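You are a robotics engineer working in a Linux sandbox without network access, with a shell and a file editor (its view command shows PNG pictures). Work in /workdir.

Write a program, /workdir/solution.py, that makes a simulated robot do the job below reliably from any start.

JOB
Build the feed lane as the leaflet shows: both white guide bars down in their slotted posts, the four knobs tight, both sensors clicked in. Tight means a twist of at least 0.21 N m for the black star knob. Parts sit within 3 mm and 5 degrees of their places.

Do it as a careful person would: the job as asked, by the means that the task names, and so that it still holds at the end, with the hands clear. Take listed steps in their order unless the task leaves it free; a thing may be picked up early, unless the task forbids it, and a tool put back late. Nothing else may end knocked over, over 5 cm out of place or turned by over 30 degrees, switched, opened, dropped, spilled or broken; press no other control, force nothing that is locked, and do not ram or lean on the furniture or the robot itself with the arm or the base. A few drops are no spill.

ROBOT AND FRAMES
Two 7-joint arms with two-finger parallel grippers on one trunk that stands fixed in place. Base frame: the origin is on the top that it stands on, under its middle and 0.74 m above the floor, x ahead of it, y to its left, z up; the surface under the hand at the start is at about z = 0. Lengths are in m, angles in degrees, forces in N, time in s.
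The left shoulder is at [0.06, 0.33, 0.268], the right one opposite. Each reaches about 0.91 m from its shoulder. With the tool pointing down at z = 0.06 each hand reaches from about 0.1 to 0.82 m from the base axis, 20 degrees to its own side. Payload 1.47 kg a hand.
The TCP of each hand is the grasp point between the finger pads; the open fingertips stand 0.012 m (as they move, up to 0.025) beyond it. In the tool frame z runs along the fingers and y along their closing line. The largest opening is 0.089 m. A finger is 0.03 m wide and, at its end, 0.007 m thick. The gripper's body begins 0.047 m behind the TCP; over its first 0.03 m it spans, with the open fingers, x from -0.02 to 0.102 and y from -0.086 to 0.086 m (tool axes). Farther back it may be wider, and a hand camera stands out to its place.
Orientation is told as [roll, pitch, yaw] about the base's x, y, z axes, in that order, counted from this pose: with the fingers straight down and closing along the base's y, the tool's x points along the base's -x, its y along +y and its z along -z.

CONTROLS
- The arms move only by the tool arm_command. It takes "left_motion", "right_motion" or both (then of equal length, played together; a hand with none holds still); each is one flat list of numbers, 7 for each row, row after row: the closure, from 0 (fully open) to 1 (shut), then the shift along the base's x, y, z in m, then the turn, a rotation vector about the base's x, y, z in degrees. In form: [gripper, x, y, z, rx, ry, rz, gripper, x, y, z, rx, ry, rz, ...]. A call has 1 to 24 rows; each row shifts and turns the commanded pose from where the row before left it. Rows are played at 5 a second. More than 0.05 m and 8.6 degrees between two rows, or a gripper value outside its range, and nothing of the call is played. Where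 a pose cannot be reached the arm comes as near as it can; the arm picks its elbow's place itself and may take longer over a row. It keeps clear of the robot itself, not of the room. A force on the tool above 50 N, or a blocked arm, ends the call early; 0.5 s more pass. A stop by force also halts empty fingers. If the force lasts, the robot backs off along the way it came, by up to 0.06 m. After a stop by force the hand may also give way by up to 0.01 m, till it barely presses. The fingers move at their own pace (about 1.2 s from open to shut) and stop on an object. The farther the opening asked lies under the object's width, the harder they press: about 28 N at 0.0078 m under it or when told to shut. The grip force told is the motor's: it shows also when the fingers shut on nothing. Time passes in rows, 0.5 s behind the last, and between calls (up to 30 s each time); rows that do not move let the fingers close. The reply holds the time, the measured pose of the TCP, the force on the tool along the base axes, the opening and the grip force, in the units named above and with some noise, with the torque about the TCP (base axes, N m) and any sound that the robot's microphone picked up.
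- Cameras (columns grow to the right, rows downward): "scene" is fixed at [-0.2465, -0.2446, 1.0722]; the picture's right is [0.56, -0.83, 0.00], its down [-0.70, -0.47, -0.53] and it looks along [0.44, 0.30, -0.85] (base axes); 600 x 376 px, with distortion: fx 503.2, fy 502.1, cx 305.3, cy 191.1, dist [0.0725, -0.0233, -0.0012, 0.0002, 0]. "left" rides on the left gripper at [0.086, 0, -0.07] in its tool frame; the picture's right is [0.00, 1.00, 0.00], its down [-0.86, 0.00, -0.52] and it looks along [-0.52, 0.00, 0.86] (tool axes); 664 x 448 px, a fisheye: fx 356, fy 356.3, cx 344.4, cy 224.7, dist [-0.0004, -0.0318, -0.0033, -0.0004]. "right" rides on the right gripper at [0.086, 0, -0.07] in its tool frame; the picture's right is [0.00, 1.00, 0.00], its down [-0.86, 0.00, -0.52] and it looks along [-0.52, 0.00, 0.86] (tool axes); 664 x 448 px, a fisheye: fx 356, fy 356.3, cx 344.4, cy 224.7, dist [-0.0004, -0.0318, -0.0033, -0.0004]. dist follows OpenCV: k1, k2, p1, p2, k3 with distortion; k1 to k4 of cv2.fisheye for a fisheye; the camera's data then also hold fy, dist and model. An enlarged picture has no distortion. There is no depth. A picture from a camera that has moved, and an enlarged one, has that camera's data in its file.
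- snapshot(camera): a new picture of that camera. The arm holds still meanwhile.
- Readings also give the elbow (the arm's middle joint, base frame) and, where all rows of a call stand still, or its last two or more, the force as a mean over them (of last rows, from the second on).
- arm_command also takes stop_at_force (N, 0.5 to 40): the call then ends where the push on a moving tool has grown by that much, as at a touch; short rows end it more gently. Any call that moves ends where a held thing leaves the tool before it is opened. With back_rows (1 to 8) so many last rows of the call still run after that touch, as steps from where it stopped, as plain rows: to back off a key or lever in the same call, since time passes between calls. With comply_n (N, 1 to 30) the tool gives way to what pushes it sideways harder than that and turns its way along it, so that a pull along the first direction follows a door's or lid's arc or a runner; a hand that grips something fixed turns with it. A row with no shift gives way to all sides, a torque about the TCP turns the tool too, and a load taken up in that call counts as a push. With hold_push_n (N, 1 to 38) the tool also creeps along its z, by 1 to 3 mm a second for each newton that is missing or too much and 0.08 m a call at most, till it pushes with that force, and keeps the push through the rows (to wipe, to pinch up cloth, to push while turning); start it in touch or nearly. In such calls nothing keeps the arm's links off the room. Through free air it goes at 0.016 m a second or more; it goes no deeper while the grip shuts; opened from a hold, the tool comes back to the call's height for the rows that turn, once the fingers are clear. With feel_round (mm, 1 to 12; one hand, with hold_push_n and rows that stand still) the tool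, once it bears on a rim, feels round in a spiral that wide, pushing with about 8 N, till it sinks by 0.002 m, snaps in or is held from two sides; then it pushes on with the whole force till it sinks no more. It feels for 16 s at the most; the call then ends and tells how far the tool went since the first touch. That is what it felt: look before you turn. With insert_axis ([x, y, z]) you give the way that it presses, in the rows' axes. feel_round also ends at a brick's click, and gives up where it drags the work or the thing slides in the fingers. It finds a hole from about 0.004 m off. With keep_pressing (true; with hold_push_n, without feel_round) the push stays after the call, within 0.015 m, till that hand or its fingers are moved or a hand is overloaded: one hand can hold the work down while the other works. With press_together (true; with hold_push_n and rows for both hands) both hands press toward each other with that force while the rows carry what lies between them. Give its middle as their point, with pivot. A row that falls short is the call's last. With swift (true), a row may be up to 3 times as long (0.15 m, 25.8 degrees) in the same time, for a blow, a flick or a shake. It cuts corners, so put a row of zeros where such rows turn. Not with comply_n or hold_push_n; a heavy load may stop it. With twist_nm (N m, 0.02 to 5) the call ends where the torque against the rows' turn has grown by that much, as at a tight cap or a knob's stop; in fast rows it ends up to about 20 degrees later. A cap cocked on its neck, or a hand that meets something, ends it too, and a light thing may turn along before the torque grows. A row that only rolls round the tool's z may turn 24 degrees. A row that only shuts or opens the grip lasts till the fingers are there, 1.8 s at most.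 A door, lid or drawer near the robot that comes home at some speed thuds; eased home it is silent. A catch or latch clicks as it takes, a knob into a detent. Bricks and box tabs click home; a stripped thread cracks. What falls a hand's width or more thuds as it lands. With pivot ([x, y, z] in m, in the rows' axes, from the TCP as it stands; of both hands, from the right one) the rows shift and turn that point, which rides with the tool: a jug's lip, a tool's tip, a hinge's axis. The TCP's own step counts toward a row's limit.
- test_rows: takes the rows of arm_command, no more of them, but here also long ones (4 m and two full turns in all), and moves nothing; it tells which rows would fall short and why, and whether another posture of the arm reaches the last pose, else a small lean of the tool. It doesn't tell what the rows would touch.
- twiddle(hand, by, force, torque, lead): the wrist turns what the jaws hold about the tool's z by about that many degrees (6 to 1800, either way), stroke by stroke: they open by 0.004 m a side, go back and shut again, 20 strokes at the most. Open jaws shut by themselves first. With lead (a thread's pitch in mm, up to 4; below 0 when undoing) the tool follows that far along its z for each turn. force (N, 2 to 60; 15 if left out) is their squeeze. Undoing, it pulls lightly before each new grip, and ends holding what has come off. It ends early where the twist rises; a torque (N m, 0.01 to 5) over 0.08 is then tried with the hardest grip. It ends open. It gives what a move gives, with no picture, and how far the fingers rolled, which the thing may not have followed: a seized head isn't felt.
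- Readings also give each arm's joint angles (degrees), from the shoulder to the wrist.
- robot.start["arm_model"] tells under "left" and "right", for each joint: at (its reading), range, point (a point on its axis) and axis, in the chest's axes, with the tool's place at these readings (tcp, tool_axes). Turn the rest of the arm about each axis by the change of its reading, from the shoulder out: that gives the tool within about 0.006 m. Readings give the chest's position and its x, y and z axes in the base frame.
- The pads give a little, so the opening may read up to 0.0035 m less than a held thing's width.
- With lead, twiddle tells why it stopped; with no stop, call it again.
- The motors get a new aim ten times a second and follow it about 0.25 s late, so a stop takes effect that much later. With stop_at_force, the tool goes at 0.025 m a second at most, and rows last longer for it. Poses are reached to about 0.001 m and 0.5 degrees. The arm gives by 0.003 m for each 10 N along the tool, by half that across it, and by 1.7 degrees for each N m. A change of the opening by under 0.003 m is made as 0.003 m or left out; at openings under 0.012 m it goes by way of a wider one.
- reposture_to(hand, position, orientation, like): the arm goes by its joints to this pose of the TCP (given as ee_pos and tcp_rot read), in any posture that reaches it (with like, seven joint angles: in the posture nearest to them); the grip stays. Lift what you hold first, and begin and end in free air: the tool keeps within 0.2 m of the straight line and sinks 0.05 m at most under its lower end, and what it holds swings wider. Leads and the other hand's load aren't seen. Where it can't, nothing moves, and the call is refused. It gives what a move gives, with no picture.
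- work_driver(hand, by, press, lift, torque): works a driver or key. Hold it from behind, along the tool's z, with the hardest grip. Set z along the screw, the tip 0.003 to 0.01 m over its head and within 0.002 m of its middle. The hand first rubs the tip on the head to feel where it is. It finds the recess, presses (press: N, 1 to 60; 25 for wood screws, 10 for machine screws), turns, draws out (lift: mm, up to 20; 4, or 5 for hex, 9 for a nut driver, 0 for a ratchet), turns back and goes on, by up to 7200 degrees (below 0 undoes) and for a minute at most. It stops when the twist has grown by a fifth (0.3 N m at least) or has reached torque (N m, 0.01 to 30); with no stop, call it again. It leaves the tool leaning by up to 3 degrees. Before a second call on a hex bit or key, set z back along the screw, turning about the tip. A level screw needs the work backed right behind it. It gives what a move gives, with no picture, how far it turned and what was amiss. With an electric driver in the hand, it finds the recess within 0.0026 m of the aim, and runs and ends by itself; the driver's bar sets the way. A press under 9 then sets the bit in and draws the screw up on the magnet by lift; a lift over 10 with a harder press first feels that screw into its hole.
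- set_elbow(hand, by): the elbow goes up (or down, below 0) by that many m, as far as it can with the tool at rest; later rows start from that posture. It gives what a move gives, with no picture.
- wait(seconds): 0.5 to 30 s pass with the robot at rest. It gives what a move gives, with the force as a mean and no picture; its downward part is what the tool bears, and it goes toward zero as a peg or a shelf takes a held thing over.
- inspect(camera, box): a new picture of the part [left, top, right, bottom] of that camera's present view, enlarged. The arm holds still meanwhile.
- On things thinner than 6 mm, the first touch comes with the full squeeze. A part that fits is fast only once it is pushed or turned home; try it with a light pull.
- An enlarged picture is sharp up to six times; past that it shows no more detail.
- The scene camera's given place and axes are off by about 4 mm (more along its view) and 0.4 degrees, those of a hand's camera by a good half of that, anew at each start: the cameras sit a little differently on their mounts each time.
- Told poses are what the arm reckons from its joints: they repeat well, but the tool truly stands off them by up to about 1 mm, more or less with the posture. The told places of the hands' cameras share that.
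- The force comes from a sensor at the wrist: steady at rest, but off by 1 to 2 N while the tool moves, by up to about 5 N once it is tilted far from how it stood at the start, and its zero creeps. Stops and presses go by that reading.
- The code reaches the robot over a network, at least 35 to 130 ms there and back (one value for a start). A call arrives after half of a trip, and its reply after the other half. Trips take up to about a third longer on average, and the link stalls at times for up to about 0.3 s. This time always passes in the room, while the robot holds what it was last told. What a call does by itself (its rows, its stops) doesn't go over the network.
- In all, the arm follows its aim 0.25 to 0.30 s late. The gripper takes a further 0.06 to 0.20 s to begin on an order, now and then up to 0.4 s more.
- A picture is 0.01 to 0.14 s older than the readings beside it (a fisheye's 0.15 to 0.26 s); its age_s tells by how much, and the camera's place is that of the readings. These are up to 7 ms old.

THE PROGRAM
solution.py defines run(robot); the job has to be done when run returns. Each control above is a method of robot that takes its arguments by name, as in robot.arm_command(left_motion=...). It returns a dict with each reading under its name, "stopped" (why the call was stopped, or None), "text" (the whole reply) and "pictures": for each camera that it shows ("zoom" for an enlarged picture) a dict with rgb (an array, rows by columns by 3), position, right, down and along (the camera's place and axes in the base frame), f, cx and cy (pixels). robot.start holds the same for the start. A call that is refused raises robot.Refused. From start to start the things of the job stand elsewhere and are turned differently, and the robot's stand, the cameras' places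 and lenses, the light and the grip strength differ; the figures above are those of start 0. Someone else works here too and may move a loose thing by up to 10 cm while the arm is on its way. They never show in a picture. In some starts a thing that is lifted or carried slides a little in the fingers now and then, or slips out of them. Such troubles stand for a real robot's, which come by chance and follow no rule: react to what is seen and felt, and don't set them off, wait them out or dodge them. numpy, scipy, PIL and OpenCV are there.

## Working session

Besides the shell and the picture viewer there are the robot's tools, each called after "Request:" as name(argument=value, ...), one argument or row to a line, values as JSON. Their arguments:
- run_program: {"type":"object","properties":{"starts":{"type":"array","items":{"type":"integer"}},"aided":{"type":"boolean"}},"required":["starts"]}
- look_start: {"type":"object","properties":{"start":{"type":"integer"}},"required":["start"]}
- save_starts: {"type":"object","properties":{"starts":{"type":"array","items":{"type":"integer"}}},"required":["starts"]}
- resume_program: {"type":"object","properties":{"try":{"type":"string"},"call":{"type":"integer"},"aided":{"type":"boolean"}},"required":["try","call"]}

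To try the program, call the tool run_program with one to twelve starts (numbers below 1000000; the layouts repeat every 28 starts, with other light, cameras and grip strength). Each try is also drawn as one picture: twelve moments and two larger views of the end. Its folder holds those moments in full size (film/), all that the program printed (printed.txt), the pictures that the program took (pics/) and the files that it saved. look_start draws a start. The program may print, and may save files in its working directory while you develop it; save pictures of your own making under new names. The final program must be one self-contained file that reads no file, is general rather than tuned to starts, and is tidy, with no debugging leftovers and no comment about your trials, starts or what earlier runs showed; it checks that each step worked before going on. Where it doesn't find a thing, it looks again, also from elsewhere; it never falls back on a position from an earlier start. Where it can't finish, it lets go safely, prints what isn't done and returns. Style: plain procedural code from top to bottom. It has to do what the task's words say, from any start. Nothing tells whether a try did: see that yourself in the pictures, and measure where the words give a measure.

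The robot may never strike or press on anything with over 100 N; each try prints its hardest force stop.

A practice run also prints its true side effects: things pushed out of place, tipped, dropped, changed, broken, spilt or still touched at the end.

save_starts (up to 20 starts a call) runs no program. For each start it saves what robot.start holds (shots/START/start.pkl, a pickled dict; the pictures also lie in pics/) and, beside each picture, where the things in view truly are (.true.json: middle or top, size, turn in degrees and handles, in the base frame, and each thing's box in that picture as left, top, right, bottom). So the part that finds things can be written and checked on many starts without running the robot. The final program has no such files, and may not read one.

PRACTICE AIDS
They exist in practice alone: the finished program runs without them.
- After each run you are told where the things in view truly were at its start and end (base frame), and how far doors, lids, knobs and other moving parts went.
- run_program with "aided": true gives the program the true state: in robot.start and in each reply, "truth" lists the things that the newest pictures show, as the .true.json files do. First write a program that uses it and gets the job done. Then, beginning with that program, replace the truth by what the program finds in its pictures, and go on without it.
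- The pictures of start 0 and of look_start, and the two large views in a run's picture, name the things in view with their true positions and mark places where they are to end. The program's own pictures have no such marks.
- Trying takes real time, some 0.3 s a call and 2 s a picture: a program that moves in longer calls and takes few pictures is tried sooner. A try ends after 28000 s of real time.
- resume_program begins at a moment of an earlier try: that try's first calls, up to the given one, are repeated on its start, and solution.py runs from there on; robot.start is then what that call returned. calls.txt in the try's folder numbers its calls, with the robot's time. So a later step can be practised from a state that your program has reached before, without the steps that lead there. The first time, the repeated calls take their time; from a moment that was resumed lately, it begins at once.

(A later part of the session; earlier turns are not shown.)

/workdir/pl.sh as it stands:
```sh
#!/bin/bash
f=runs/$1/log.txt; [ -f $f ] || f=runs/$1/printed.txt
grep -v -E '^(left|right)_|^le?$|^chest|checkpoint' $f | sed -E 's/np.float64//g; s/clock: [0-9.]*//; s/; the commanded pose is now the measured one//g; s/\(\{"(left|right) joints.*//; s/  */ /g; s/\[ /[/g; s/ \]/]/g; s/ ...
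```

```bash
cd /workdir; cat inj.py; for s in 100 104 105 118; do echo "== $s"; W=130 ./pl.sh 032_start$s | grep -E 'Trouble|Stopped|inject|INJ|drop|plan |relay|push |ahead|Not fitted' | head -60; done
```

```text
DEV.cap = 2200
INJ = SimpleNamespace(rng=None, done={})
real_bring = bring
def bring(hand, goals):
    part = cell.held[hand]; origin = place_of(part)[:3, 3].copy()
    goal = real_bring(hand, goals)
    if INJ.rng is None: INJ.rng = np.random.default_rng(int(abs(cell.robot.start["right_ee_pos"][0]) * 1e4))
    if part.kind != "bar" and over_plate(goal[:3, 3]) and INJ.done.get(part.kind, 0) < 1 + (part.kind == "knob") and INJ.rng.uniform() < 0.7:
        INJ.done[part.kind] = INJ.done.get(part.kind, 0) + 1
        way = (origin - goal[:3, 3]) * (1, 1, 0)
        shift = unit(way) * INJ.rng.choice([0.004, 0.015, 0.04, 0.07, 0.1]) + INJ.rng.normal(size=3) * (0.004, 0.004, 0)
        with suppress(Trouble):
            glide(hand, nudged(tcp(hand), shift))
        log("INJECT", part.kind, place_of(part)[:3, 3], place_of(part)[:3, 3] - cell.plate[:3, 3])
        c = cell.closure[hand]
        cell.closure[hand] = 1 - (part.grasp.width + 0.008) / FULL_GAP; play(hand, still(hand, 2))
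        cell.closure[hand] = c; play(hand, still(hand, 4))
        raise Trouble("injected drop")
    return goal
def tighten(part):
    part.fast = True; part.pose = raised(part.pose, THREAD)
real_fit_next = fit_next
def fit_next(kind):
    try:
        if DEV.said[-3:] and all("can be reached" in t for t in DEV.said[-2:]) and len(DEV.said) > 1:
            DEV.said.append("x"); raise Impasse("unreachable twice")
        real_fit_next(kind)
    except Impasse as e:
        if kind not in ("strip", "block", "knob", "sensor"): raise
        print(f"GIVEN UP {kind}: {e}")
        COUNTS[kind] -= 1; cell.lost.pop(kind, None)
        for p in loose(kind):
            if len(loose(kind)) > still_to_do(kind) and not any(reachable_picks(p, p.pose)): p.seat, p.fast = 9, True; COUNTS[kind] += 1
== 100
[117 160s] plan strip left [.45 .224 .008] 0 .007 .21
[150 200s] push strip left [.383 .144 .008] [.002 -.104 .] [-0 -0 -1.] .0 1.279
[177 247s] relay bar right [.349 -.106 .049] [.43 -.315 .049] 1.0 .018 .0
[207 303s] relay strip right [.383 .044 .007] [.445 .15 .008] 1.0 .0 .738
[234 340s] plan strip left [.445 .15 .008] 1 .0 .0
[266 379s] plan block left [.268 .539 .027] 0 .013 .312
[299 417s] plan post right [.132 .108 .052] 0 .01 .0
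[318 454s] INJECT post [.206 .019 .242] [-.08 -.131 .242]
[320 457s] Trouble: injected drop.
[340 483s] plan post right [.172 .254 .052] 2 30.0 .951
[376 543s] plan post left [.153 .576 .053] 3 15.01 3.17
[415 614s] relay post right [.113 .019 .052] [.445 .06 .052] 1.0 30.0 6.62
[420 624s] Trouble: there is no room round the post.
[422 627s] relay post right [.113 .021 .052] [.445 .06 .052] 1.0 45.0 7.4
[449 668s] plan post left [.445 .06 .052] 1 .0 .0
[484 716s] relay post right [.126 .086 .02] [.445 .06 .02] .0 .0 .438
[544 809s] relay post left [.444 .06 .019] [.445 .06 .052] 1.0 30.0 .289
[587 874s] plan post left [.444 .15 .052] 0 .22 .0
[619 920s] plan bar right [.43 -.315 .049] 0 .0 .0
[647 962s] plan bar left [.317 .425 .049] 1 .025 1.94
[679 1008s] plan bridge right [.309 -.22 .006] 0 .006 1.149
[709 1045s] plan bridge left [.574 .47 .006] 1 .018 1.171
[738 1081s] plan knob right [.508 -.247 .012] 1 .005 .0
[754 1105s] INJECT knob [.346 -.024 .201] [.061 -.175 .201]
[756 1108s] Trouble: injected drop.
[765 1117s] plan knob left [.187 -.196 .012] 0 .002 .0
[787 1154s] INJECT knob [.237 -.017 .201] [-.048 -.167 .201]
[789 1157s] Trouble: injected drop.
[814 1189s] plan knob left [.262 .604 .012] 2 .004 .0
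[842 1225s] relay knob right [.373 -.2 .014] [.4 -.135 .012] 1.0 60.0 .082
[888 1284s] plan knob right [.37 -.209 .012] 1 .021 .023
[914 1314s] relay knob left [.046 .421 .012] [.205 -.135 .012] 1.0 30.0 7.45
[946 1374s] plan knob left [.205 -.135 .012] 0 .0 .0
[1192 1661s] plan sensor left [.556 -.162 .013] 0 35.07 .726
[1213 1692s] Trouble: the arm fell short of its aim.
[1240 1728s] plan sensor left [.295 -.135 .013] 0 35.0 .749
[1263 1757s] Trouble: the arm fell short of its aim.
[1284 1781s] plan sensor left [.295 -.135 .013] 0 35.0 .358
[1301 1805s] INJECT sensor [.288 -.02 .217] [.003 -.17 .217]
[1303 1808s] Trouble: injected drop.
[1327 1842s] relay sensor left [.163 -.042 .013] [.445 -.135 .013] -.0 22.27 1.0
[1356 1889s] plan sensor left [.445 -.135 .013] 0 45.0 .0
[1377 1917s] Trouble: the arm fell short of its aim.
[1396 1938s] plan sensor left [.445 .15 .027] 0 .0 .0
[1416 1963s] Trouble: the arm fell short of its aim.
[1435 1985s] plan sensor left [.445 .15 .027] 0 .0 .0
[1454 2008s] Trouble: the arm fell short of its aim.
[1473 2029s] plan sensor left [.445 .15 .027] 0 .0 .0
[1492 2052s] Trouble: the arm fell short of its aim.
[1511 2074s] plan sensor left [.445 .15 .027] 0 .0 .0
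[1532 2105s] Trouble: the arm fell short of its aim.
[1552 2126s] plan sensor left [.13 -.12 .027] 0 .0 .0
[1572 2150s] Trouble: the arm fell short of its aim.
[1592 2172s] plan sensor left [.13 -.12 .027] 0 .0 .0
[1615 2204s] Trouble: the arm fell short of its aim.
[1634 2226s] plan sensor left [.13 -.12 .027] 0 .0 .0
[1654 2254s] Trouble: the arm fell short of its aim.
[1673 2274s] plan sensor left [.445 .15 .027] 0 .0 .0
[1680 2284s] Trouble: the sensor is not where it was seen.
[1704 2306s] plan sensor left [.447 .159 .027] 0 .126 .0
== 104
[89 116s] plan strip right [.395 -.024 .008] 1 .005 .0
[107 144s] INJECT strip [.382 -.017 .199] [.096 -.017 .199]
[109 147s] Trouble: injected drop.
[126 161s] plan strip right [.462 .033 .008] 0 .01 .0
[159 203s] relay bar left [.37 -.243 .049] [.43 .45 .049] 1.0 .052 .0
[191 258s] push strip left [.384 -.032 .009] [0 -.084 .] [0 0 -1.] .0 .706
[221 305s] relay strip right [.383 -.112 .008] [.445 -0 .008] 1.0 .0 .917
[249 350s] plan strip left [.445 -0 .008] 1 .0 .0
[283 399s] plan block right [.177 .155 .027] 0 .008 1.252
[302 428s] INJECT block [.27 -.121 .217] [-.016 -.121 .217]
[304 431s] Trouble: injected drop.
[321 445s] relay block left [.293 -.239 .011] [.445 -.06 .011] .0 .0 .244
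[369 512s] relay block right [.444 -.06 .01] [.445 -.06 .027] 1.0 41.61 .64
[412 565s] plan block right [.444 -.058 .027] 0 .148 .691
[445 612s] plan post right [.416 -.291 .052] 1 .012 .0
[479 690s] plan post left [.177 -.059 .052] 0 .003 .0
[517 749s] plan post left [.44 .201 .052] 2 .007 .0
[534 776s] INJECT post [.376 .165 .243] [.09 .165 .243]
[536 779s] Trouble: injected drop.
[553 796s] plan post left [.332 .335 .053] 3 .04 2.01
[589 855s] relay post left [.458 .123 .02] [.445 .06 .052] 1.0 30.0 .133
[632 910s] plan post left [.325 .359 .052] 2 .117 .846
[666 971s] plan bar left [.394 .265 .049] 0 .008 .015
[693 1020s] plan bar left [.43 .45 .049] 1 .0 .0
[722 1061s] plan bridge right [.438 -.439 .006] 0 .015 .0
[742 1091s] INJECT bridge [.304 -.201 .195] [.018 -.201 .195]
[744 1094s] Trouble: injected drop.
[761 1108s] plan bridge right [.307 -.279 .006] 0 .029 1.88
[790 1148s] plan bridge left [.567 .388 .006] 1 .011 .0
[818 1182s] plan knob right [.312 -.451 .012] 1 .004 .758
[834 1207s] INJECT knob [.337 -.169 .202] [.051 -.169 .202]
[836 1210s] Trouble: injected drop.
[845 1218s] plan knob right [.293 -.345 .012] 1 .003 1.63
[860 1243s] INJECT knob [.328 -.2 .202] [.042 -.199 .202]
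[862 1246s] Trouble: injected drop.
[879 1267s] plan knob right [.201 .269 .012] 2 .003 1.049
[910 1325s] plan knob left [.289 .455 .012] 3 .002 1.351
[942 1371s] relay knob right [.516 -.543 .014] [.445 -.06 .012] 1.0 30.0 1.439
[978 1421s] plan knob right [.295 -.329 .013] 1 .045 2.29
[1005 1457s] relay knob left [.296 -.226 .013] [.445 -.06 .016] .0 15.0 .0
[1023 1494s] Trouble: stopped (left hand): the held thing left the tool.
[1044 1524s] relay knob right [.408 -.542 .013] [.445 -.06 .012] -1.0 .0 .0
[1078 1587s] relay knob right [.385 -.286 .013] [.445 -.06 .014] .0 60.0 .035
[1114 1644s] relay knob right [.437 -.06 .015] [.445 -.06 .012] 1.0 30.0 .795
[1151 1698s] plan knob right [.385 -.285 .012] 0 .019 .543
[1181 1745s] relay sensor left [.147 -.18 .013] [.445 -.06 .013] .0 .0 2.82
[1215 1809s] plan sensor right [.445 -.06 .013] 1 45.0 .54
[1230 1834s] Trouble: stopped (right hand): the held thing left the tool.
[1239 1844s] plan sensor right [.429 -.062 .013] 1 45.02 1.61
[1279 1900s] relay sensor left [.056 -.121 .013] [.445 -.06 .013] .0 .0 1.499
[1294 1931s] Trouble: stopped in row 8 (left hand): the held thing left the tool.
[1309 1949s] relay sensor left [.052 -.109 .013] [.445 -.06 .013] .0 22.27 2.51
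[1325 1992s] Trouble: stopped in row 10 (left hand): the held thing left the tool.
[1337 2008s] relay sensor right [.04 -.117 .013] [.445 .03 .013] .0 .0 4.83
[1366 2068s] plan sensor right [.445 .03 .013] 0 35.0 .525
[1384 2096s] INJECT sensor [.29 -.167 .217] [.004 -.167 .217]
[1386 2100s] Trouble: injected drop.
== 105
[84 121s] plan strip left [.404 .221 .008] 0 .0 .198
[101 143s] INJECT strip [.302 .168 .198] [.017 .019 .198]
[103 147s] Trouble: injected drop.
[125 165s] relay strip left [.292 .15 .023] [.58 -.15 .014] .799 .0 .38
[170 228s] plan strip left [.472 .231 .008] 0 .002 1.88
[202 269s] plan strip left [.14 .532 .008] 1 .024 2.52
[216 287s] Trouble: stopped in row 5 (left hand): the held thing left the tool.
[236 303s] plan strip left [.142 .536 .008] 1 14.96 1.78
[271 355s] plan block left [.536 .523 .027] 0 .0 .0
[286 377s] Trouble: stopped (left hand): the held thing left the tool.
[303 390s] plan block left [.505 .323 .027] 0 .335 .0
[334 425s] plan post right [.242 -.34 .052] 0 15.01 1.62
[353 469s] INJECT post [.233 -.051 .242] [-.052 -.201 .242]
[355 472s] Trouble: injected drop.
[384 500s] plan post left [.052 -.104 .053] 1 .022 .017
[423 584s] plan post right [.074 .21 .052] 3 14.99 .413
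[465 670s] plan post left [.375 .474 .052] 2 .015 .143
[504 746s] relay post left [.272 -.156 .025] [.445 .06 .052] 1.0 30.0 2.33
[510 762s] Trouble: there is no room round the post.
[512 764s] relay post left [.27 -.156 .025] [.445 .06 .02] -.0 30.0 .949
[524 788s] Trouble: stopped in row 6 (left hand): the held thing left the tool.
[563 833s] push post right [.268 -.152 .021] [-.039 0 .] [-.604 .342 -.72] 43.96 .0
[590 882s] relay post left [.237 -.152 .024] [.445 .06 .02] .0 15.0 .0
[599 913s] Trouble: there is no room round the post.
[601 917s] relay post left [.234 -.156 .023] [.445 .06 .02] .0 15.0 .0
[674 1014s] relay post right [.445 .058 .02] [.445 .06 .052] 1.0 30.0 .377
[719 1078s] plan post right [.266 -.344 .052] 0 .156 2.62
[754 1153s] ahead knob [.292 -.215 .012]
[754 1153s] push knob right [.292 -.215 .012] [.106 -.028 .] [-.087 .689 -.72] 43.96 1.97
[766 1203s] plan bar right [.361 -.096 .049] 1 .008 .0
[794 1256s] plan bar left [.322 .396 .049] 0 .074 .792
[825 1304s] plan bridge right [.474 -.285 .006] 0 .0 .0
[842 1327s] INJECT bridge [.345 -.098 .196] [.06 -.248 .196]
[844 1330s] Trouble: injected drop.
[861 1343s] plan bridge right [.346 -.097 .006] 0 14.98 .046
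[890 1382s] plan bridge left [.327 .591 .006] 1 .006 1.166
[919 1420s] plan knob left [.258 -.205 .012] 1 .004 .0
[927 1433s] Trouble: the knob is not where it was seen.
[929 1436s] plan knob right [.293 -.215 .012] 0 .006 1.53
[959 1470s] plan knob right [.147 .095 .012] 1 .003 .0
[974 1493s] INJECT knob [.33 -.01 .201] [.045 -.159 .201]
[976 1496s] Trouble: injected drop.
[994 1515s] plan knob left [.498 .457 .012] 1 .006 .395
[1007 1536s] Trouble: stopped in row 8 (left hand): the held thing left the tool.
[1033 1565s] plan knob left [.537 .605 .012] 3 .007 3.1
[1049 1595s] INJECT knob [.266 .342 .202] [-.019 .193 .202]
[1051 1598s] Trouble: injected drop.
[1072 1616s] relay knob left [.266 .385 .013] [.43 -.135 .014] .0 30.0 1.227
[1121 1682s] relay knob right [.432 -.127 .014] [.445 .06 .012] 1.0 30.0 .69
[1167 1744s] plan knob right [.58 -.15 .012] 1 .06 .6
[1193 1777s] relay knob left [.447 .466 .012] [.445 .105 .014] .0 60.0 .345
[1205 1802s] Trouble: stopped in row 5 (left hand): the held thing left the tool.
[1229 1825s] relay knob left [.447 .449 .013] [.445 .105 .014] .0 45.0 1.265
[1251 1862s] Trouble: the knob slipped out of the fingers.
[1276 1889s] relay knob left [.452 .103 .015] [.13 .15 .012] 1.0 30.0 .0
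[1324 1948s] plan knob left [.295 .433 .012] 3 .068 4.74
[1570 2251s] plan sensor left [.323 -.182 .013] 0 45.09 .06
[1594 2295s] INJECT sensor [.311 -.115 .218] [.026 -.265 .218]
[1596 2298s] Trouble: injected drop.
[1611 2323s] plan sensor right [.147 -.157 .013] 0 45.01 3.45
== 118
[85 124s] plan strip right [.457 -.246 .008] 1 .025 1.111
[103 152s] INJECT strip [.322 -.25 .198] [.037 -0 .198]
[105 155s] Trouble: injected drop.
[131 177s] plan strip left [.319 -.244 .024] 1 .176 .0
[167 229s] push strip right [.384 -.241 .008] [.005 .062 .] [-.64 .056 -.766] 40.0 1.74
[204 289s] push strip right [.387 -.189 .008] [.002 .024 .] [0 -0 -1.] .0 .067
[229 324s] relay strip right [.388 -.17 .008] [.445 -.235 .008] 1.0 15.0 2.51
[257 372s] plan strip right [.445 -.235 .008] 0 .0 2.23
[266 387s] Trouble: the fingers met something on the way to the strip.
[286 406s] plan strip left [.411 -.172 .008] 0 .248 .338
[323 461s] plan block right [.46 -.062 .027] 0 .016 1.89
[345 497s] INJECT block [.288 -.415 .218] [.004 -.166 .218]
[347 500s] Trouble: injected drop.
[364 514s] relay block left [.279 -.394 .032] [.445 -.145 .027] 1.0 31.89 1.314
[421 589s] plan block right [.249 .199 .027] 0 .021 1.193
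[456 636s] plan post right [.42 -.74 .052] 1 .005 .096
[473 666s] INJECT post [.345 -.41 .243] [.06 -.161 .243]
[475 669s] Trouble: injected drop.
[516 720s] plan post left [.529 .131 .052] 2 .007 .0
[552 794s] plan post left [.379 .199 .052] 3 .034 .0
[585 842s] plan post right [.501 -.603 .052] 0 15.02 1.68
[620 915s] relay post right [.397 -.381 .027] [.445 -.13 .017] .0 30.0 .0
[676 986s] relay post right [.445 -.13 .017] [.445 -.13 .052] 1.0 45.0 .0
[743 1086s] plan post right [.445 -.219 .052] 1 .01 .096
[775 1138s] plan bar right [.392 -.52 .049] 0 .012 .162
[780 1152s] Trouble: the bar is not where it was seen.
[797 1168s] plan bar right [.399 -.521 .049] 0 .001 .16
[824 1212s] relay bridge right [.354 .105 .006] [.445 -.145 .006] 1.0 15.0 .926
[852 1253s] relay bridge right [.135 -.483 .006] [.295 .185 .006] 1.0 15.0 3.29
[882 1296s] relay bridge left [.295 .185 .006] [.295 .275 .006] 1.0 .0 4.09
[912 1345s] relay bridge right [.445 -.145 .006] [.445 -.295 .006] 1.0 .0 .926
[939 1382s] relay knob right [.081 .072 .012] [.415 -.175 .012] 1.0 15.0 .902
[970 1430s] Trouble: no bar can be reached.
[977 1439s] Trouble: no bar can be reached.
[979 1443s] Stopped: unreachable twice.
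[983 1450s] Not fitted: 1 of 2 bars, 2 of 2 bridges, 4 of 4 knobs, 2 of 2 sensors.
```

```bash
cd /workdir; W=200 ./pl.sh 032_start100 | awk -F'[][ ]' '$2>=1192 && $2<=1216'; W=200 ./pl.sh 032_start100 | awk -F'[][ ]' '$2>=1396 && $2<=1420';  echo; W=170 ./pl.sh 032_start118 | awk -F'[][ ]' '($2>=770 && $2<=826) || ($2<90)' | grep -E 'bar|Trouble|new'
```

```text
[1192 1661s] GIVEN UP knob: no further knob is to be seen
[1192 1661s] plan sensor left [.556 -.162 .013] 0 35.07 .726
[1196 1670s] locate sensor [-.514 -.158 .116] [.023 .059 -.188] .55 [.535 .711] [.571 .594 .989]
[1198 1672s] locate sensor [-1.124 .327 .394] [-.287 -.739 -.13] .577 [.612 .588] [.087 .086 .629]
[1202 1679s] grip 20.8 [-.511 -.753 .633] [-.92 .9 .23]
[1211 1689s] in hand [1.12 -.292 -.555] [.246 .438 -.351] [.539 .534] [.585 .528 .575]
[1211 1689s] base [.125 .181 .] [.131 .001 -.011] .538 [.143 .258 .112]
[1212 1690s] SHORT [48.8 -27.3 -6.9 160.5 87.2 36 59.4] [1.98 -2.3 14.59] [-6.8 2.7 24.5] 
[1213 1692s] Trouble: the arm fell short of its aim.
[1396 1938s] plan sensor left [.445 .15 .027] 0 .0 .0
[1401 1944s] locate sensor [4.62 -.37 -.18] [.069 .16 .] .421 [.404 .461] [.345 .382 .962]
[1403 1945s] locate sensor [.243 .838 -.002] [.354 .772 -.] .542 [.627 .534] [.097 .153 .385]
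[1407 1952s] grip 20.8 [.528 -.099 -.697] [-.76 1.4 .34]
[1414 1960s] in hand [-.538 .042 .02] [-.051 .432 .] [.398 .455] [.458 .416 .421]
[1414 1960s] base [-.202 .239 -.405] [-.039 .036 -.029] .49 [.138 .068 .265]
[1415 1962s] SHORT [57.9 -8.8 -1.1 130.2 -.1 58.5 26.8] [2.46 -2.47 14.61] [-3.5 6.5 23.3] 
[1416 1963s] Trouble: the arm fell short of its aim.

[40 62s] new strip [.384 -.241 .008] .842 .844
[40 62s] new bridge [.354 .105 .006] .722 .709
[40 62s] new block [.46 -.062 .027] .876 .718
[40 62s] new holder [.443 -.431 .015] .947 .647
[40 62s] new post [.529 .131 .052] .96 .581
[40 62s] new post [.379 .199 .052] .947 .572
[52 81s] new bar [.37 .023 .049] .812 .697
[52 81s] new knob [.42 .269 .012] .821 .387
[55 84s] new knob [.081 .072 .012] .735 .626
[62 92s] new strip [.457 -.246 .008] .854 .683
[66 98s] new bar [.392 -.52 .049] .694 .671
[66 98s] new bridge [.135 -.483 .006] .908 .746
[66 98s] new post [.42 -.74 .052] .911 .518
[66 98s] new post [.501 -.603 .052] .933 .466
[66 98s] new sensor [.333 -.589 .013] 1.049 .384
[66 98s] new knob [.088 -.669 .012] .737 .633
[66 98s] new knob [.068 -.601 .012] .793 .598
[77 117s] new sensor [.293 -.681 .013] .996 .437
[775 1138s] plan bar right [.392 -.52 .049] 0 .012 .162
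[780 1152s] locate bar [-4.06 .51 .35] [.002 .015 -.004] .729 [.094 .857] [.613 .193 .612]
[780 1152s] Trouble: the bar is not where it was seen.
[785 1159s] new bar [.397 -.521 .049] .58 .87
[797 1168s] askew bar 3 3 [.399 -.521 .049] [-0 .005 1.] .755
[797 1168s] sure bar [.399 -.521 .049] [0 .005 1.] .755
[797 1168s] plan bar right [.399 -.521 .049] 0 .001 .16
[801 1178s] locate bar [-2.41 -.83 -.25] [-.007 -.155 -.005] .793 [.687 .865] [.301 .192 .608]
[803 1180s] locate bar [-.014 .344 .77] [.006 -.246 .071] .826 [.982 .897] [.1 .171 .294]
[816 1201s] bar lever -.03 [-.03 -.03 .] [-.1 -.7 -7.3]
[824 1212s] seat bar [.42 .49 2.47] [.228 .331 -.193] .848 [.633 .906 .57]
```

```bash
cd /workdir; cat src/c_move.py
```

```text
# ------------------------------------------------------------------ moving

LINK_ROOM, SELF_ROOM, TRAVEL_ROOM = 0.018, 0.012, 0.02
# For each joint: the range in which the arm works easily, and how many degrees outside it count as one unit of cost.
EASY = np.array([(-130, 130, 15), (-55, 55, 12), (-90, 90, 60), (35, 162, 6), (-80, 80, 30), (20, 120, 12), (-160, 160, 10)])
PARKINGS = np.array([(0, -20, 0, 105, 0, 95, 0), (-45, -20, 0, 105, 0, 95, 0), (-85, -20, 0, 105, 0, 95, 0),
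                     (0, -25, 0, 60, 0, 100, 0), (20, -20, -20, 40, 0, 60, 0), (60, -18, -60, 35, 0, 30, 0),
                     (90, -40, 0, 45, 0, 45, 0), (100, 15, 70, 40, 0, 45, 0), (160, 25, 0, 50, 0, 60, 0)], float)


class Trouble(Exception):
    """A step did not go as planned."""


class Refusal(Trouble):
    """A move could not be made, but nothing was touched."""


class Impasse(Exception):
    """The job cannot go on."""


def other(hand):
    return HANDS[hand == "left"]


def joints(hand):
    return np.array(cell.reply[hand + "_joint angles"], float)


def tcp(hand):
    T = pose(cell.reply[hand + "_ee_pos"])
    T[:3, :3] = Rotation.from_euler("xyz", cell.reply[hand + "_tcp_rot"], degrees=True).as_matrix() @ DOWN[:3, :3]
    return T


def finger_gap(hand):
    return cell.reply[hand + "_finger_gap"]


def force(hand):
    return np.array(cell.reply.get(hand + "_mean force", cell.reply[hand + "_wrist_force"]), float)


def torque(hand):
    return np.array(cell.reply[hand + "_torque"], float)


def call(control, **arguments):
    """Runs a control that gives readings, and tells why it was stopped, if it was."""
    try:
        cell.reply = getattr(cell.robot, control)(**arguments)
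    except cell.robot.Refused as refusal:
        raise Refusal(f"{control} was refused: {refusal}") from None
    cell.heard += cell.reply.get("heard", "")
    return cell.reply["stopped"]


def rows_through(hand, poses, step, angle):
    rows, A = [], cell.aim[hand]
    for B in poses:
        for T in between(A, B, step, angle):
            rows.append([cell.closure[hand], *(T[:3, 3] - A[:3, 3]), *turn_between(A, T)])
            A = T
    return rows


def play(hand, rows, **options):
    """Plays rows, keeps track of the commanded pose, and tells why they were stopped, if they were."""
    for first in range(0, len(rows), 24):
        batch, aim = np.array(rows[first:first + 24]), cell.aim[hand]
        stopped = call("arm_command", **{hand + "_motion": batch.ravel().tolist()}, **options)
        for row in batch:
            aim = nudged(aim, row[1:4], row[4:])
        now = tcp(hand)
        trust = 0.75 if not stopped and apart(aim, now)[0] < 0.0015 and "hold_push_n" not in options else 0
        cell.aim[hand] = nudged(now, trust * (aim[:3, 3] - now[:3, 3]), trust * turn_between(now, aim))
        if stopped:
            return stopped
    return None


def still(hand, count=1):
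    return [[cell.closure[hand], 0, 0, 0, 0, 0, 0]] * count


def glide(hand, *poses, step=0.03, slack=0.006):
    """Straight moves through free air."""
    stopped = play(hand, rows_through(hand, poses, step, 8) + still(hand))
    if stopped or apart(tcp(hand), poses[-1])[0] > slack:
        log("SHORT", joints(hand), (tcp(hand) - poses[-1])[:3, 3] * 1000, force(hand), extras())  # dbg
        raise Trouble(stopped or "the arm fell short of its aim")


def passable(hand, poses):
    """Whether the robot would let the hand go through the poses."""
    rows = rows_through(hand, poses, 0.12, 45)
    verdict = rows and cell.robot.test_rows(**{hand + "_motion": np.ravel(rows).tolist()})["text"]
    log("TEST", joints(hand), poses[-1][:3, 3], verdict) if verdict and "fall short" in verdict else 0  # dbg
    return "fall short" not in verdict


def set_gap(hand, gap):
    cell.closure[hand] = float(np.clip(1 - gap / FULL_GAP, 0, 1))
    play(hand, still(hand))


def other_spheres(hand, movable=False):
    """The mast and the other arm; of an arm that may yet make way, only its column."""
    spheres, owner = present_spheres(other(hand))
    spheres[:, 3] += 0.005
    return np.vstack([cell.mast, spheres[owner == 0] if movable else spheres])


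def awkwardness(Q):
    return (np.maximum(np.maximum(EASY[:, 0] - Q, Q - EASY[:, 1]), 0) / EASY[:, 2]).sum(axis=-1)


def ways_along(hand, Q, move, others, slack=0.0):
    """The clear ways (n x steps x 7) through a move's poses that begin at postures Q, and the cost of each."""
    gripper = hand_spheres(move.gap)
    ways, smooth = follow(hand, Q, move.poses)
    ways = ways[:, smooth].transpose(1, 0, 2)
    if not len(ways):
        return ways, np.zeros(0)
    links, _, own = (c.reshape(len(ways), -1).min(axis=1)
                     for c in clearances(hand, ways.reshape(-1, 7), gripper, move.boxes, others))
    cost = awkwardness(ways).max(axis=1) + 40 * np.maximum(0.06 - links, 0) + 12 * np.maximum(1 - own / 0.045, 0) ** 2
    clear = (links > LINK_ROOM - slack) & (own > SELF_ROOM - slack / 2)
    return ways[clear], np.maximum(cost, 2 * cost - 5)[clear]


def plan_route(hand, move, near=None):
    """The best postures for a move: straight stretches through its poses with the fingers at its gap,
    clear of its boxes. None if there are none."""
    gripper, others = hand_spheres(move.gap), other_spheres(hand, movable=True)
    middles = np.array([carry(T, gripper[:, :3]) for T in move.poses])
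    if (room_gaps(middles, move.boxes) - gripper[:, 3]).min() < 0.0005 or wrist_reach(hand, move).max() > 0.72:
        return None
    Q = postures_for(hand, move.poses[0], 48)
    if len(Q):
        links, _, own = clearances(hand, Q, gripper, move.boxes, others)
        Q = Q[(links > LINK_ROOM) & (own > SELF_ROOM)]
    ways, costs = ways_along(hand, Q, move, others) if len(Q) else ((), ())
    if not len(ways):
        return None
    effort = np.abs(ways[:, 0] - (joints(hand) if near is None else near)) @ (1, 1, 1, 1, 1.5, 1, 0.3) / 150
    best = np.argmin(costs + effort + np.abs(ways[:, 0, [2, 4]]).sum(axis=1) / 150)
    return SimpleNamespace(hand=hand, move=move, way=ways[best], cost=costs[best])


def wrist_reach(hand, move):
    return norm([carry(T, (0, 0, -0.247)) - cell.arms[hand].points[0] for T in move.poses], axis=1)


def joint_line(a, b):
    return np.linspace(a, b, int(np.abs((b - a) * (1, 1, 1, 1, 0.7, 0.7, 0.5)).max() / 2.5) + 2)


def plan_travel(hand, goal, detour):
    """A clear way by the joints to posture `goal`: straight, else by two trees that grow together."""
    start, gripper, boxes, others = joints(hand), present_gripper(hand), travel_boxes(), other_spheres(hand)
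    ends = np.array([start, goal])
    at_ends = np.array(clearances(hand, ends, gripper, boxes, others)) - 0.003
    wanted = np.array([[LINK_ROOM + 0.008], [TRAVEL_ROOM], [SELF_ROOM + 0.017]])
    if at_ends[2, 1] < 0:
        raise Refusal("the robot is in its own way")
    slant = np.degrees(np.arccos(np.clip(-tool_poses(hand, ends)[:, 2, 2], -1, 1))).max()
    most_slant = slant + 50 if cell.held[hand] else 181

    def clear(Q):
        from_ends = np.abs(Q[:, None] - ends).max(axis=2)
        needed = np.minimum(wanted, (at_ends[:, None] + 0.001 * from_ends).min(axis=2))
        upright = -tool_poses(hand, Q)[:, 2, 2] > np.cos(np.radians(min(most_slant, 180))) - 1e-6
        return (np.array(clearances(hand, Q, gripper, boxes, others)) >= needed).all(axis=0) & upright

    def grow(tree, target):
        nearest = min(range(len(tree)), key=lambda k: norm((tree[k][0] - target)[:6]))
        line = joint_line(tree[nearest][0], target)
        good = int(np.cumprod(clear(line)).sum())
        if good == len(line) or good > 4:
            tree.append((line[-1] if good == len(line) else line[good - 3], nearest))
        return good == len(line)

    def branch(tree):
        k, way = len(tree) - 1, []
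        while k is not None:
            way.append(tree[k][0])
            k = tree[k][1]
        return way

    trees, limits = ([(start, None)], [(goal, None)]), cell.arms[hand].limits - (-6, 6)
    limits[3, 0] = 32
    for _ in range(40 if detour else 1):
        corners = [np.clip((start + goal) / 2 + cell.rng.normal(size=7) * 25, *limits.T)] * detour + [goal]
        if all(clear(joint_line(a, b)).all() for a, b in zip([start] + corners, corners)):
            return corners
    for attempt in range(700):
        a, b = trees[attempt % 2], trees[1 - attempt % 2]
        sample = start + cell.rng.uniform() * (goal - start) + cell.rng.normal(size=7) * min(12 + attempt / 3, 70)
        size = len(a)
        grow(a, np.clip(sample, *limits.T))
        if len(a) > size and grow(b, a[-1][0]):
            way = branch(trees[0])[::-1] + branch(trees[1])[1:]
            break
    else:
        raise Refusal("no clear way for the arm")
    for _ in range(2):
        points = np.vstack([way[0]] + [np.linspace(p, q, 5)[1:] for p, q in zip(way, way[1:])])
        k, way = 0, [points[0]]
        while k < len(points) - 1:
            k = next(j for j in range(len(points) - 1, k, -1)
                     if j == k + 1 or clear(joint_line(points[k], points[j])).all())
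            way.append(points[k])
        way.reverse()
    return way[1:]


def reposture(hand, posture):
    T = tool_poses(hand, posture)[0]
    angles = Rotation.from_matrix(T[:3, :3] @ DOWN[:3, :3].T).as_euler("xyz", degrees=True)
    stopped = call("reposture_to", hand=hand, position=T[:3, 3].tolist(), orientation=angles.tolist(),
                   like=posture.tolist())
    cell.aim[hand] = tcp(hand) if stopped else T
    if stopped:
        raise Trouble(stopped)


def go_by_joints(hand, corners, stride):
    """Follows a planned way in short legs, for as long as the arm keeps to it."""
    for corner in corners:
        start = joints(hand)
        legs = int(np.abs((corner - start) * (1, 1, 1, 1, 0.7, 0.7, 0.35)).max() / stride) + 1
        for posture in np.linspace(start, corner, legs + 1)[1:]:
            before = joints(hand)  # dbg
            try:
                reposture(hand, posture)
            except Refusal:
                log("REFUSED", hand, joints(hand), posture, joints(other(hand)))  # dbg
                return
            if posture_error(hand, posture) > 0.04:
                log("STRAYED", hand, before, posture, joints(hand), posture_error(hand, posture))  # dbg
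                return


def travel(hand, goal, good_enough):
    """Takes the tool to where a posture has it, until the posture that the arm ends in is good enough.
    Where the robot does not follow the plan, it goes by other ways and in shorter legs."""
    for attempt in range(5):
        go_by_joints(hand, plan_travel(hand, goal, detour=attempt > 1), 25 if attempt else 50)
        distance, angle = apart(tcp(hand), tool_poses(hand, goal)[0])
        if distance < 0.005 and angle < 3 and good_enough():
            return
        log("again", hand, goal, joints(hand), distance, angle)  # dbg
    raise Refusal("the arm did not take the planned posture")


def posture_error(hand, posture):
    """How far any part of the arm is from where that posture would have it."""
    middles = body_spheres(hand, np.array([joints(hand), posture]), HOUSING)[0]
    return norm(middles[0] - middles[1], axis=1).max()


def make_way(hand, way, sight):
    """Parks the other arm if it stands near the postures that this one is about to take, or in its sight."""
    idle, gripper = other(hand), present_gripper(hand)
    middles, radii, owner = body_spheres(hand, np.vstack([joint_line(joints(hand), way[0])[::3], way[::2]]), gripper)
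    swept, radii = middles[:, owner > 0].reshape(-1, 3), np.tile(radii[owner > 0], len(middles))
    swept, radii = np.vstack([swept, sight[:, :3]]), np.r_[radii, sight[:, 3] - 0.04]
    Q = np.vstack([joints(idle), PARKINGS])
    Q[:, 6] = Q[0, 6]
    parked, sizes, owner = body_spheres(idle, Q, present_gripper(idle))
    room = np.array([sphere_gap(p[owner > 0], sizes[owner > 0], swept, radii) for p in parked])
    cost = np.abs(Q - Q[0]).sum(axis=1) / 200 - 100 * np.minimum(room, 0.06)
    spare = np.min(clearances(idle, Q[1:], present_gripper(idle), travel_boxes(), other_spheres(idle)), axis=0)
    for posture in [Q[k] for k in np.argsort(cost) if cost[k] < cost[0] and spare[k - 1] > 0.028][:3]:
        with suppress(Refusal):
            travel(idle, posture, lambda: posture_error(idle, posture) < 0.08)
            return


def go_to(route, sight=np.zeros((0, 4))):
    """Brings the arm to the beginning of a route, in a posture from which it can follow it."""
    hand = route.hand
    cell.trying = hand, route.move.tool
    if not cell.held[hand] and finger_gap(hand) > route.move.gap + 0.003:
        set_gap(hand, route.move.gap)
    make_way(hand, route.way, sight)
    travel(hand, route.way[0], lambda: len(ways_along(hand, joints(hand)[None], route.move, other_spheres(hand), 0.006)[0]))
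    if not passable(hand, route.move.poses[1:]):
        raise Trouble("the arm cannot make the planned move")
```

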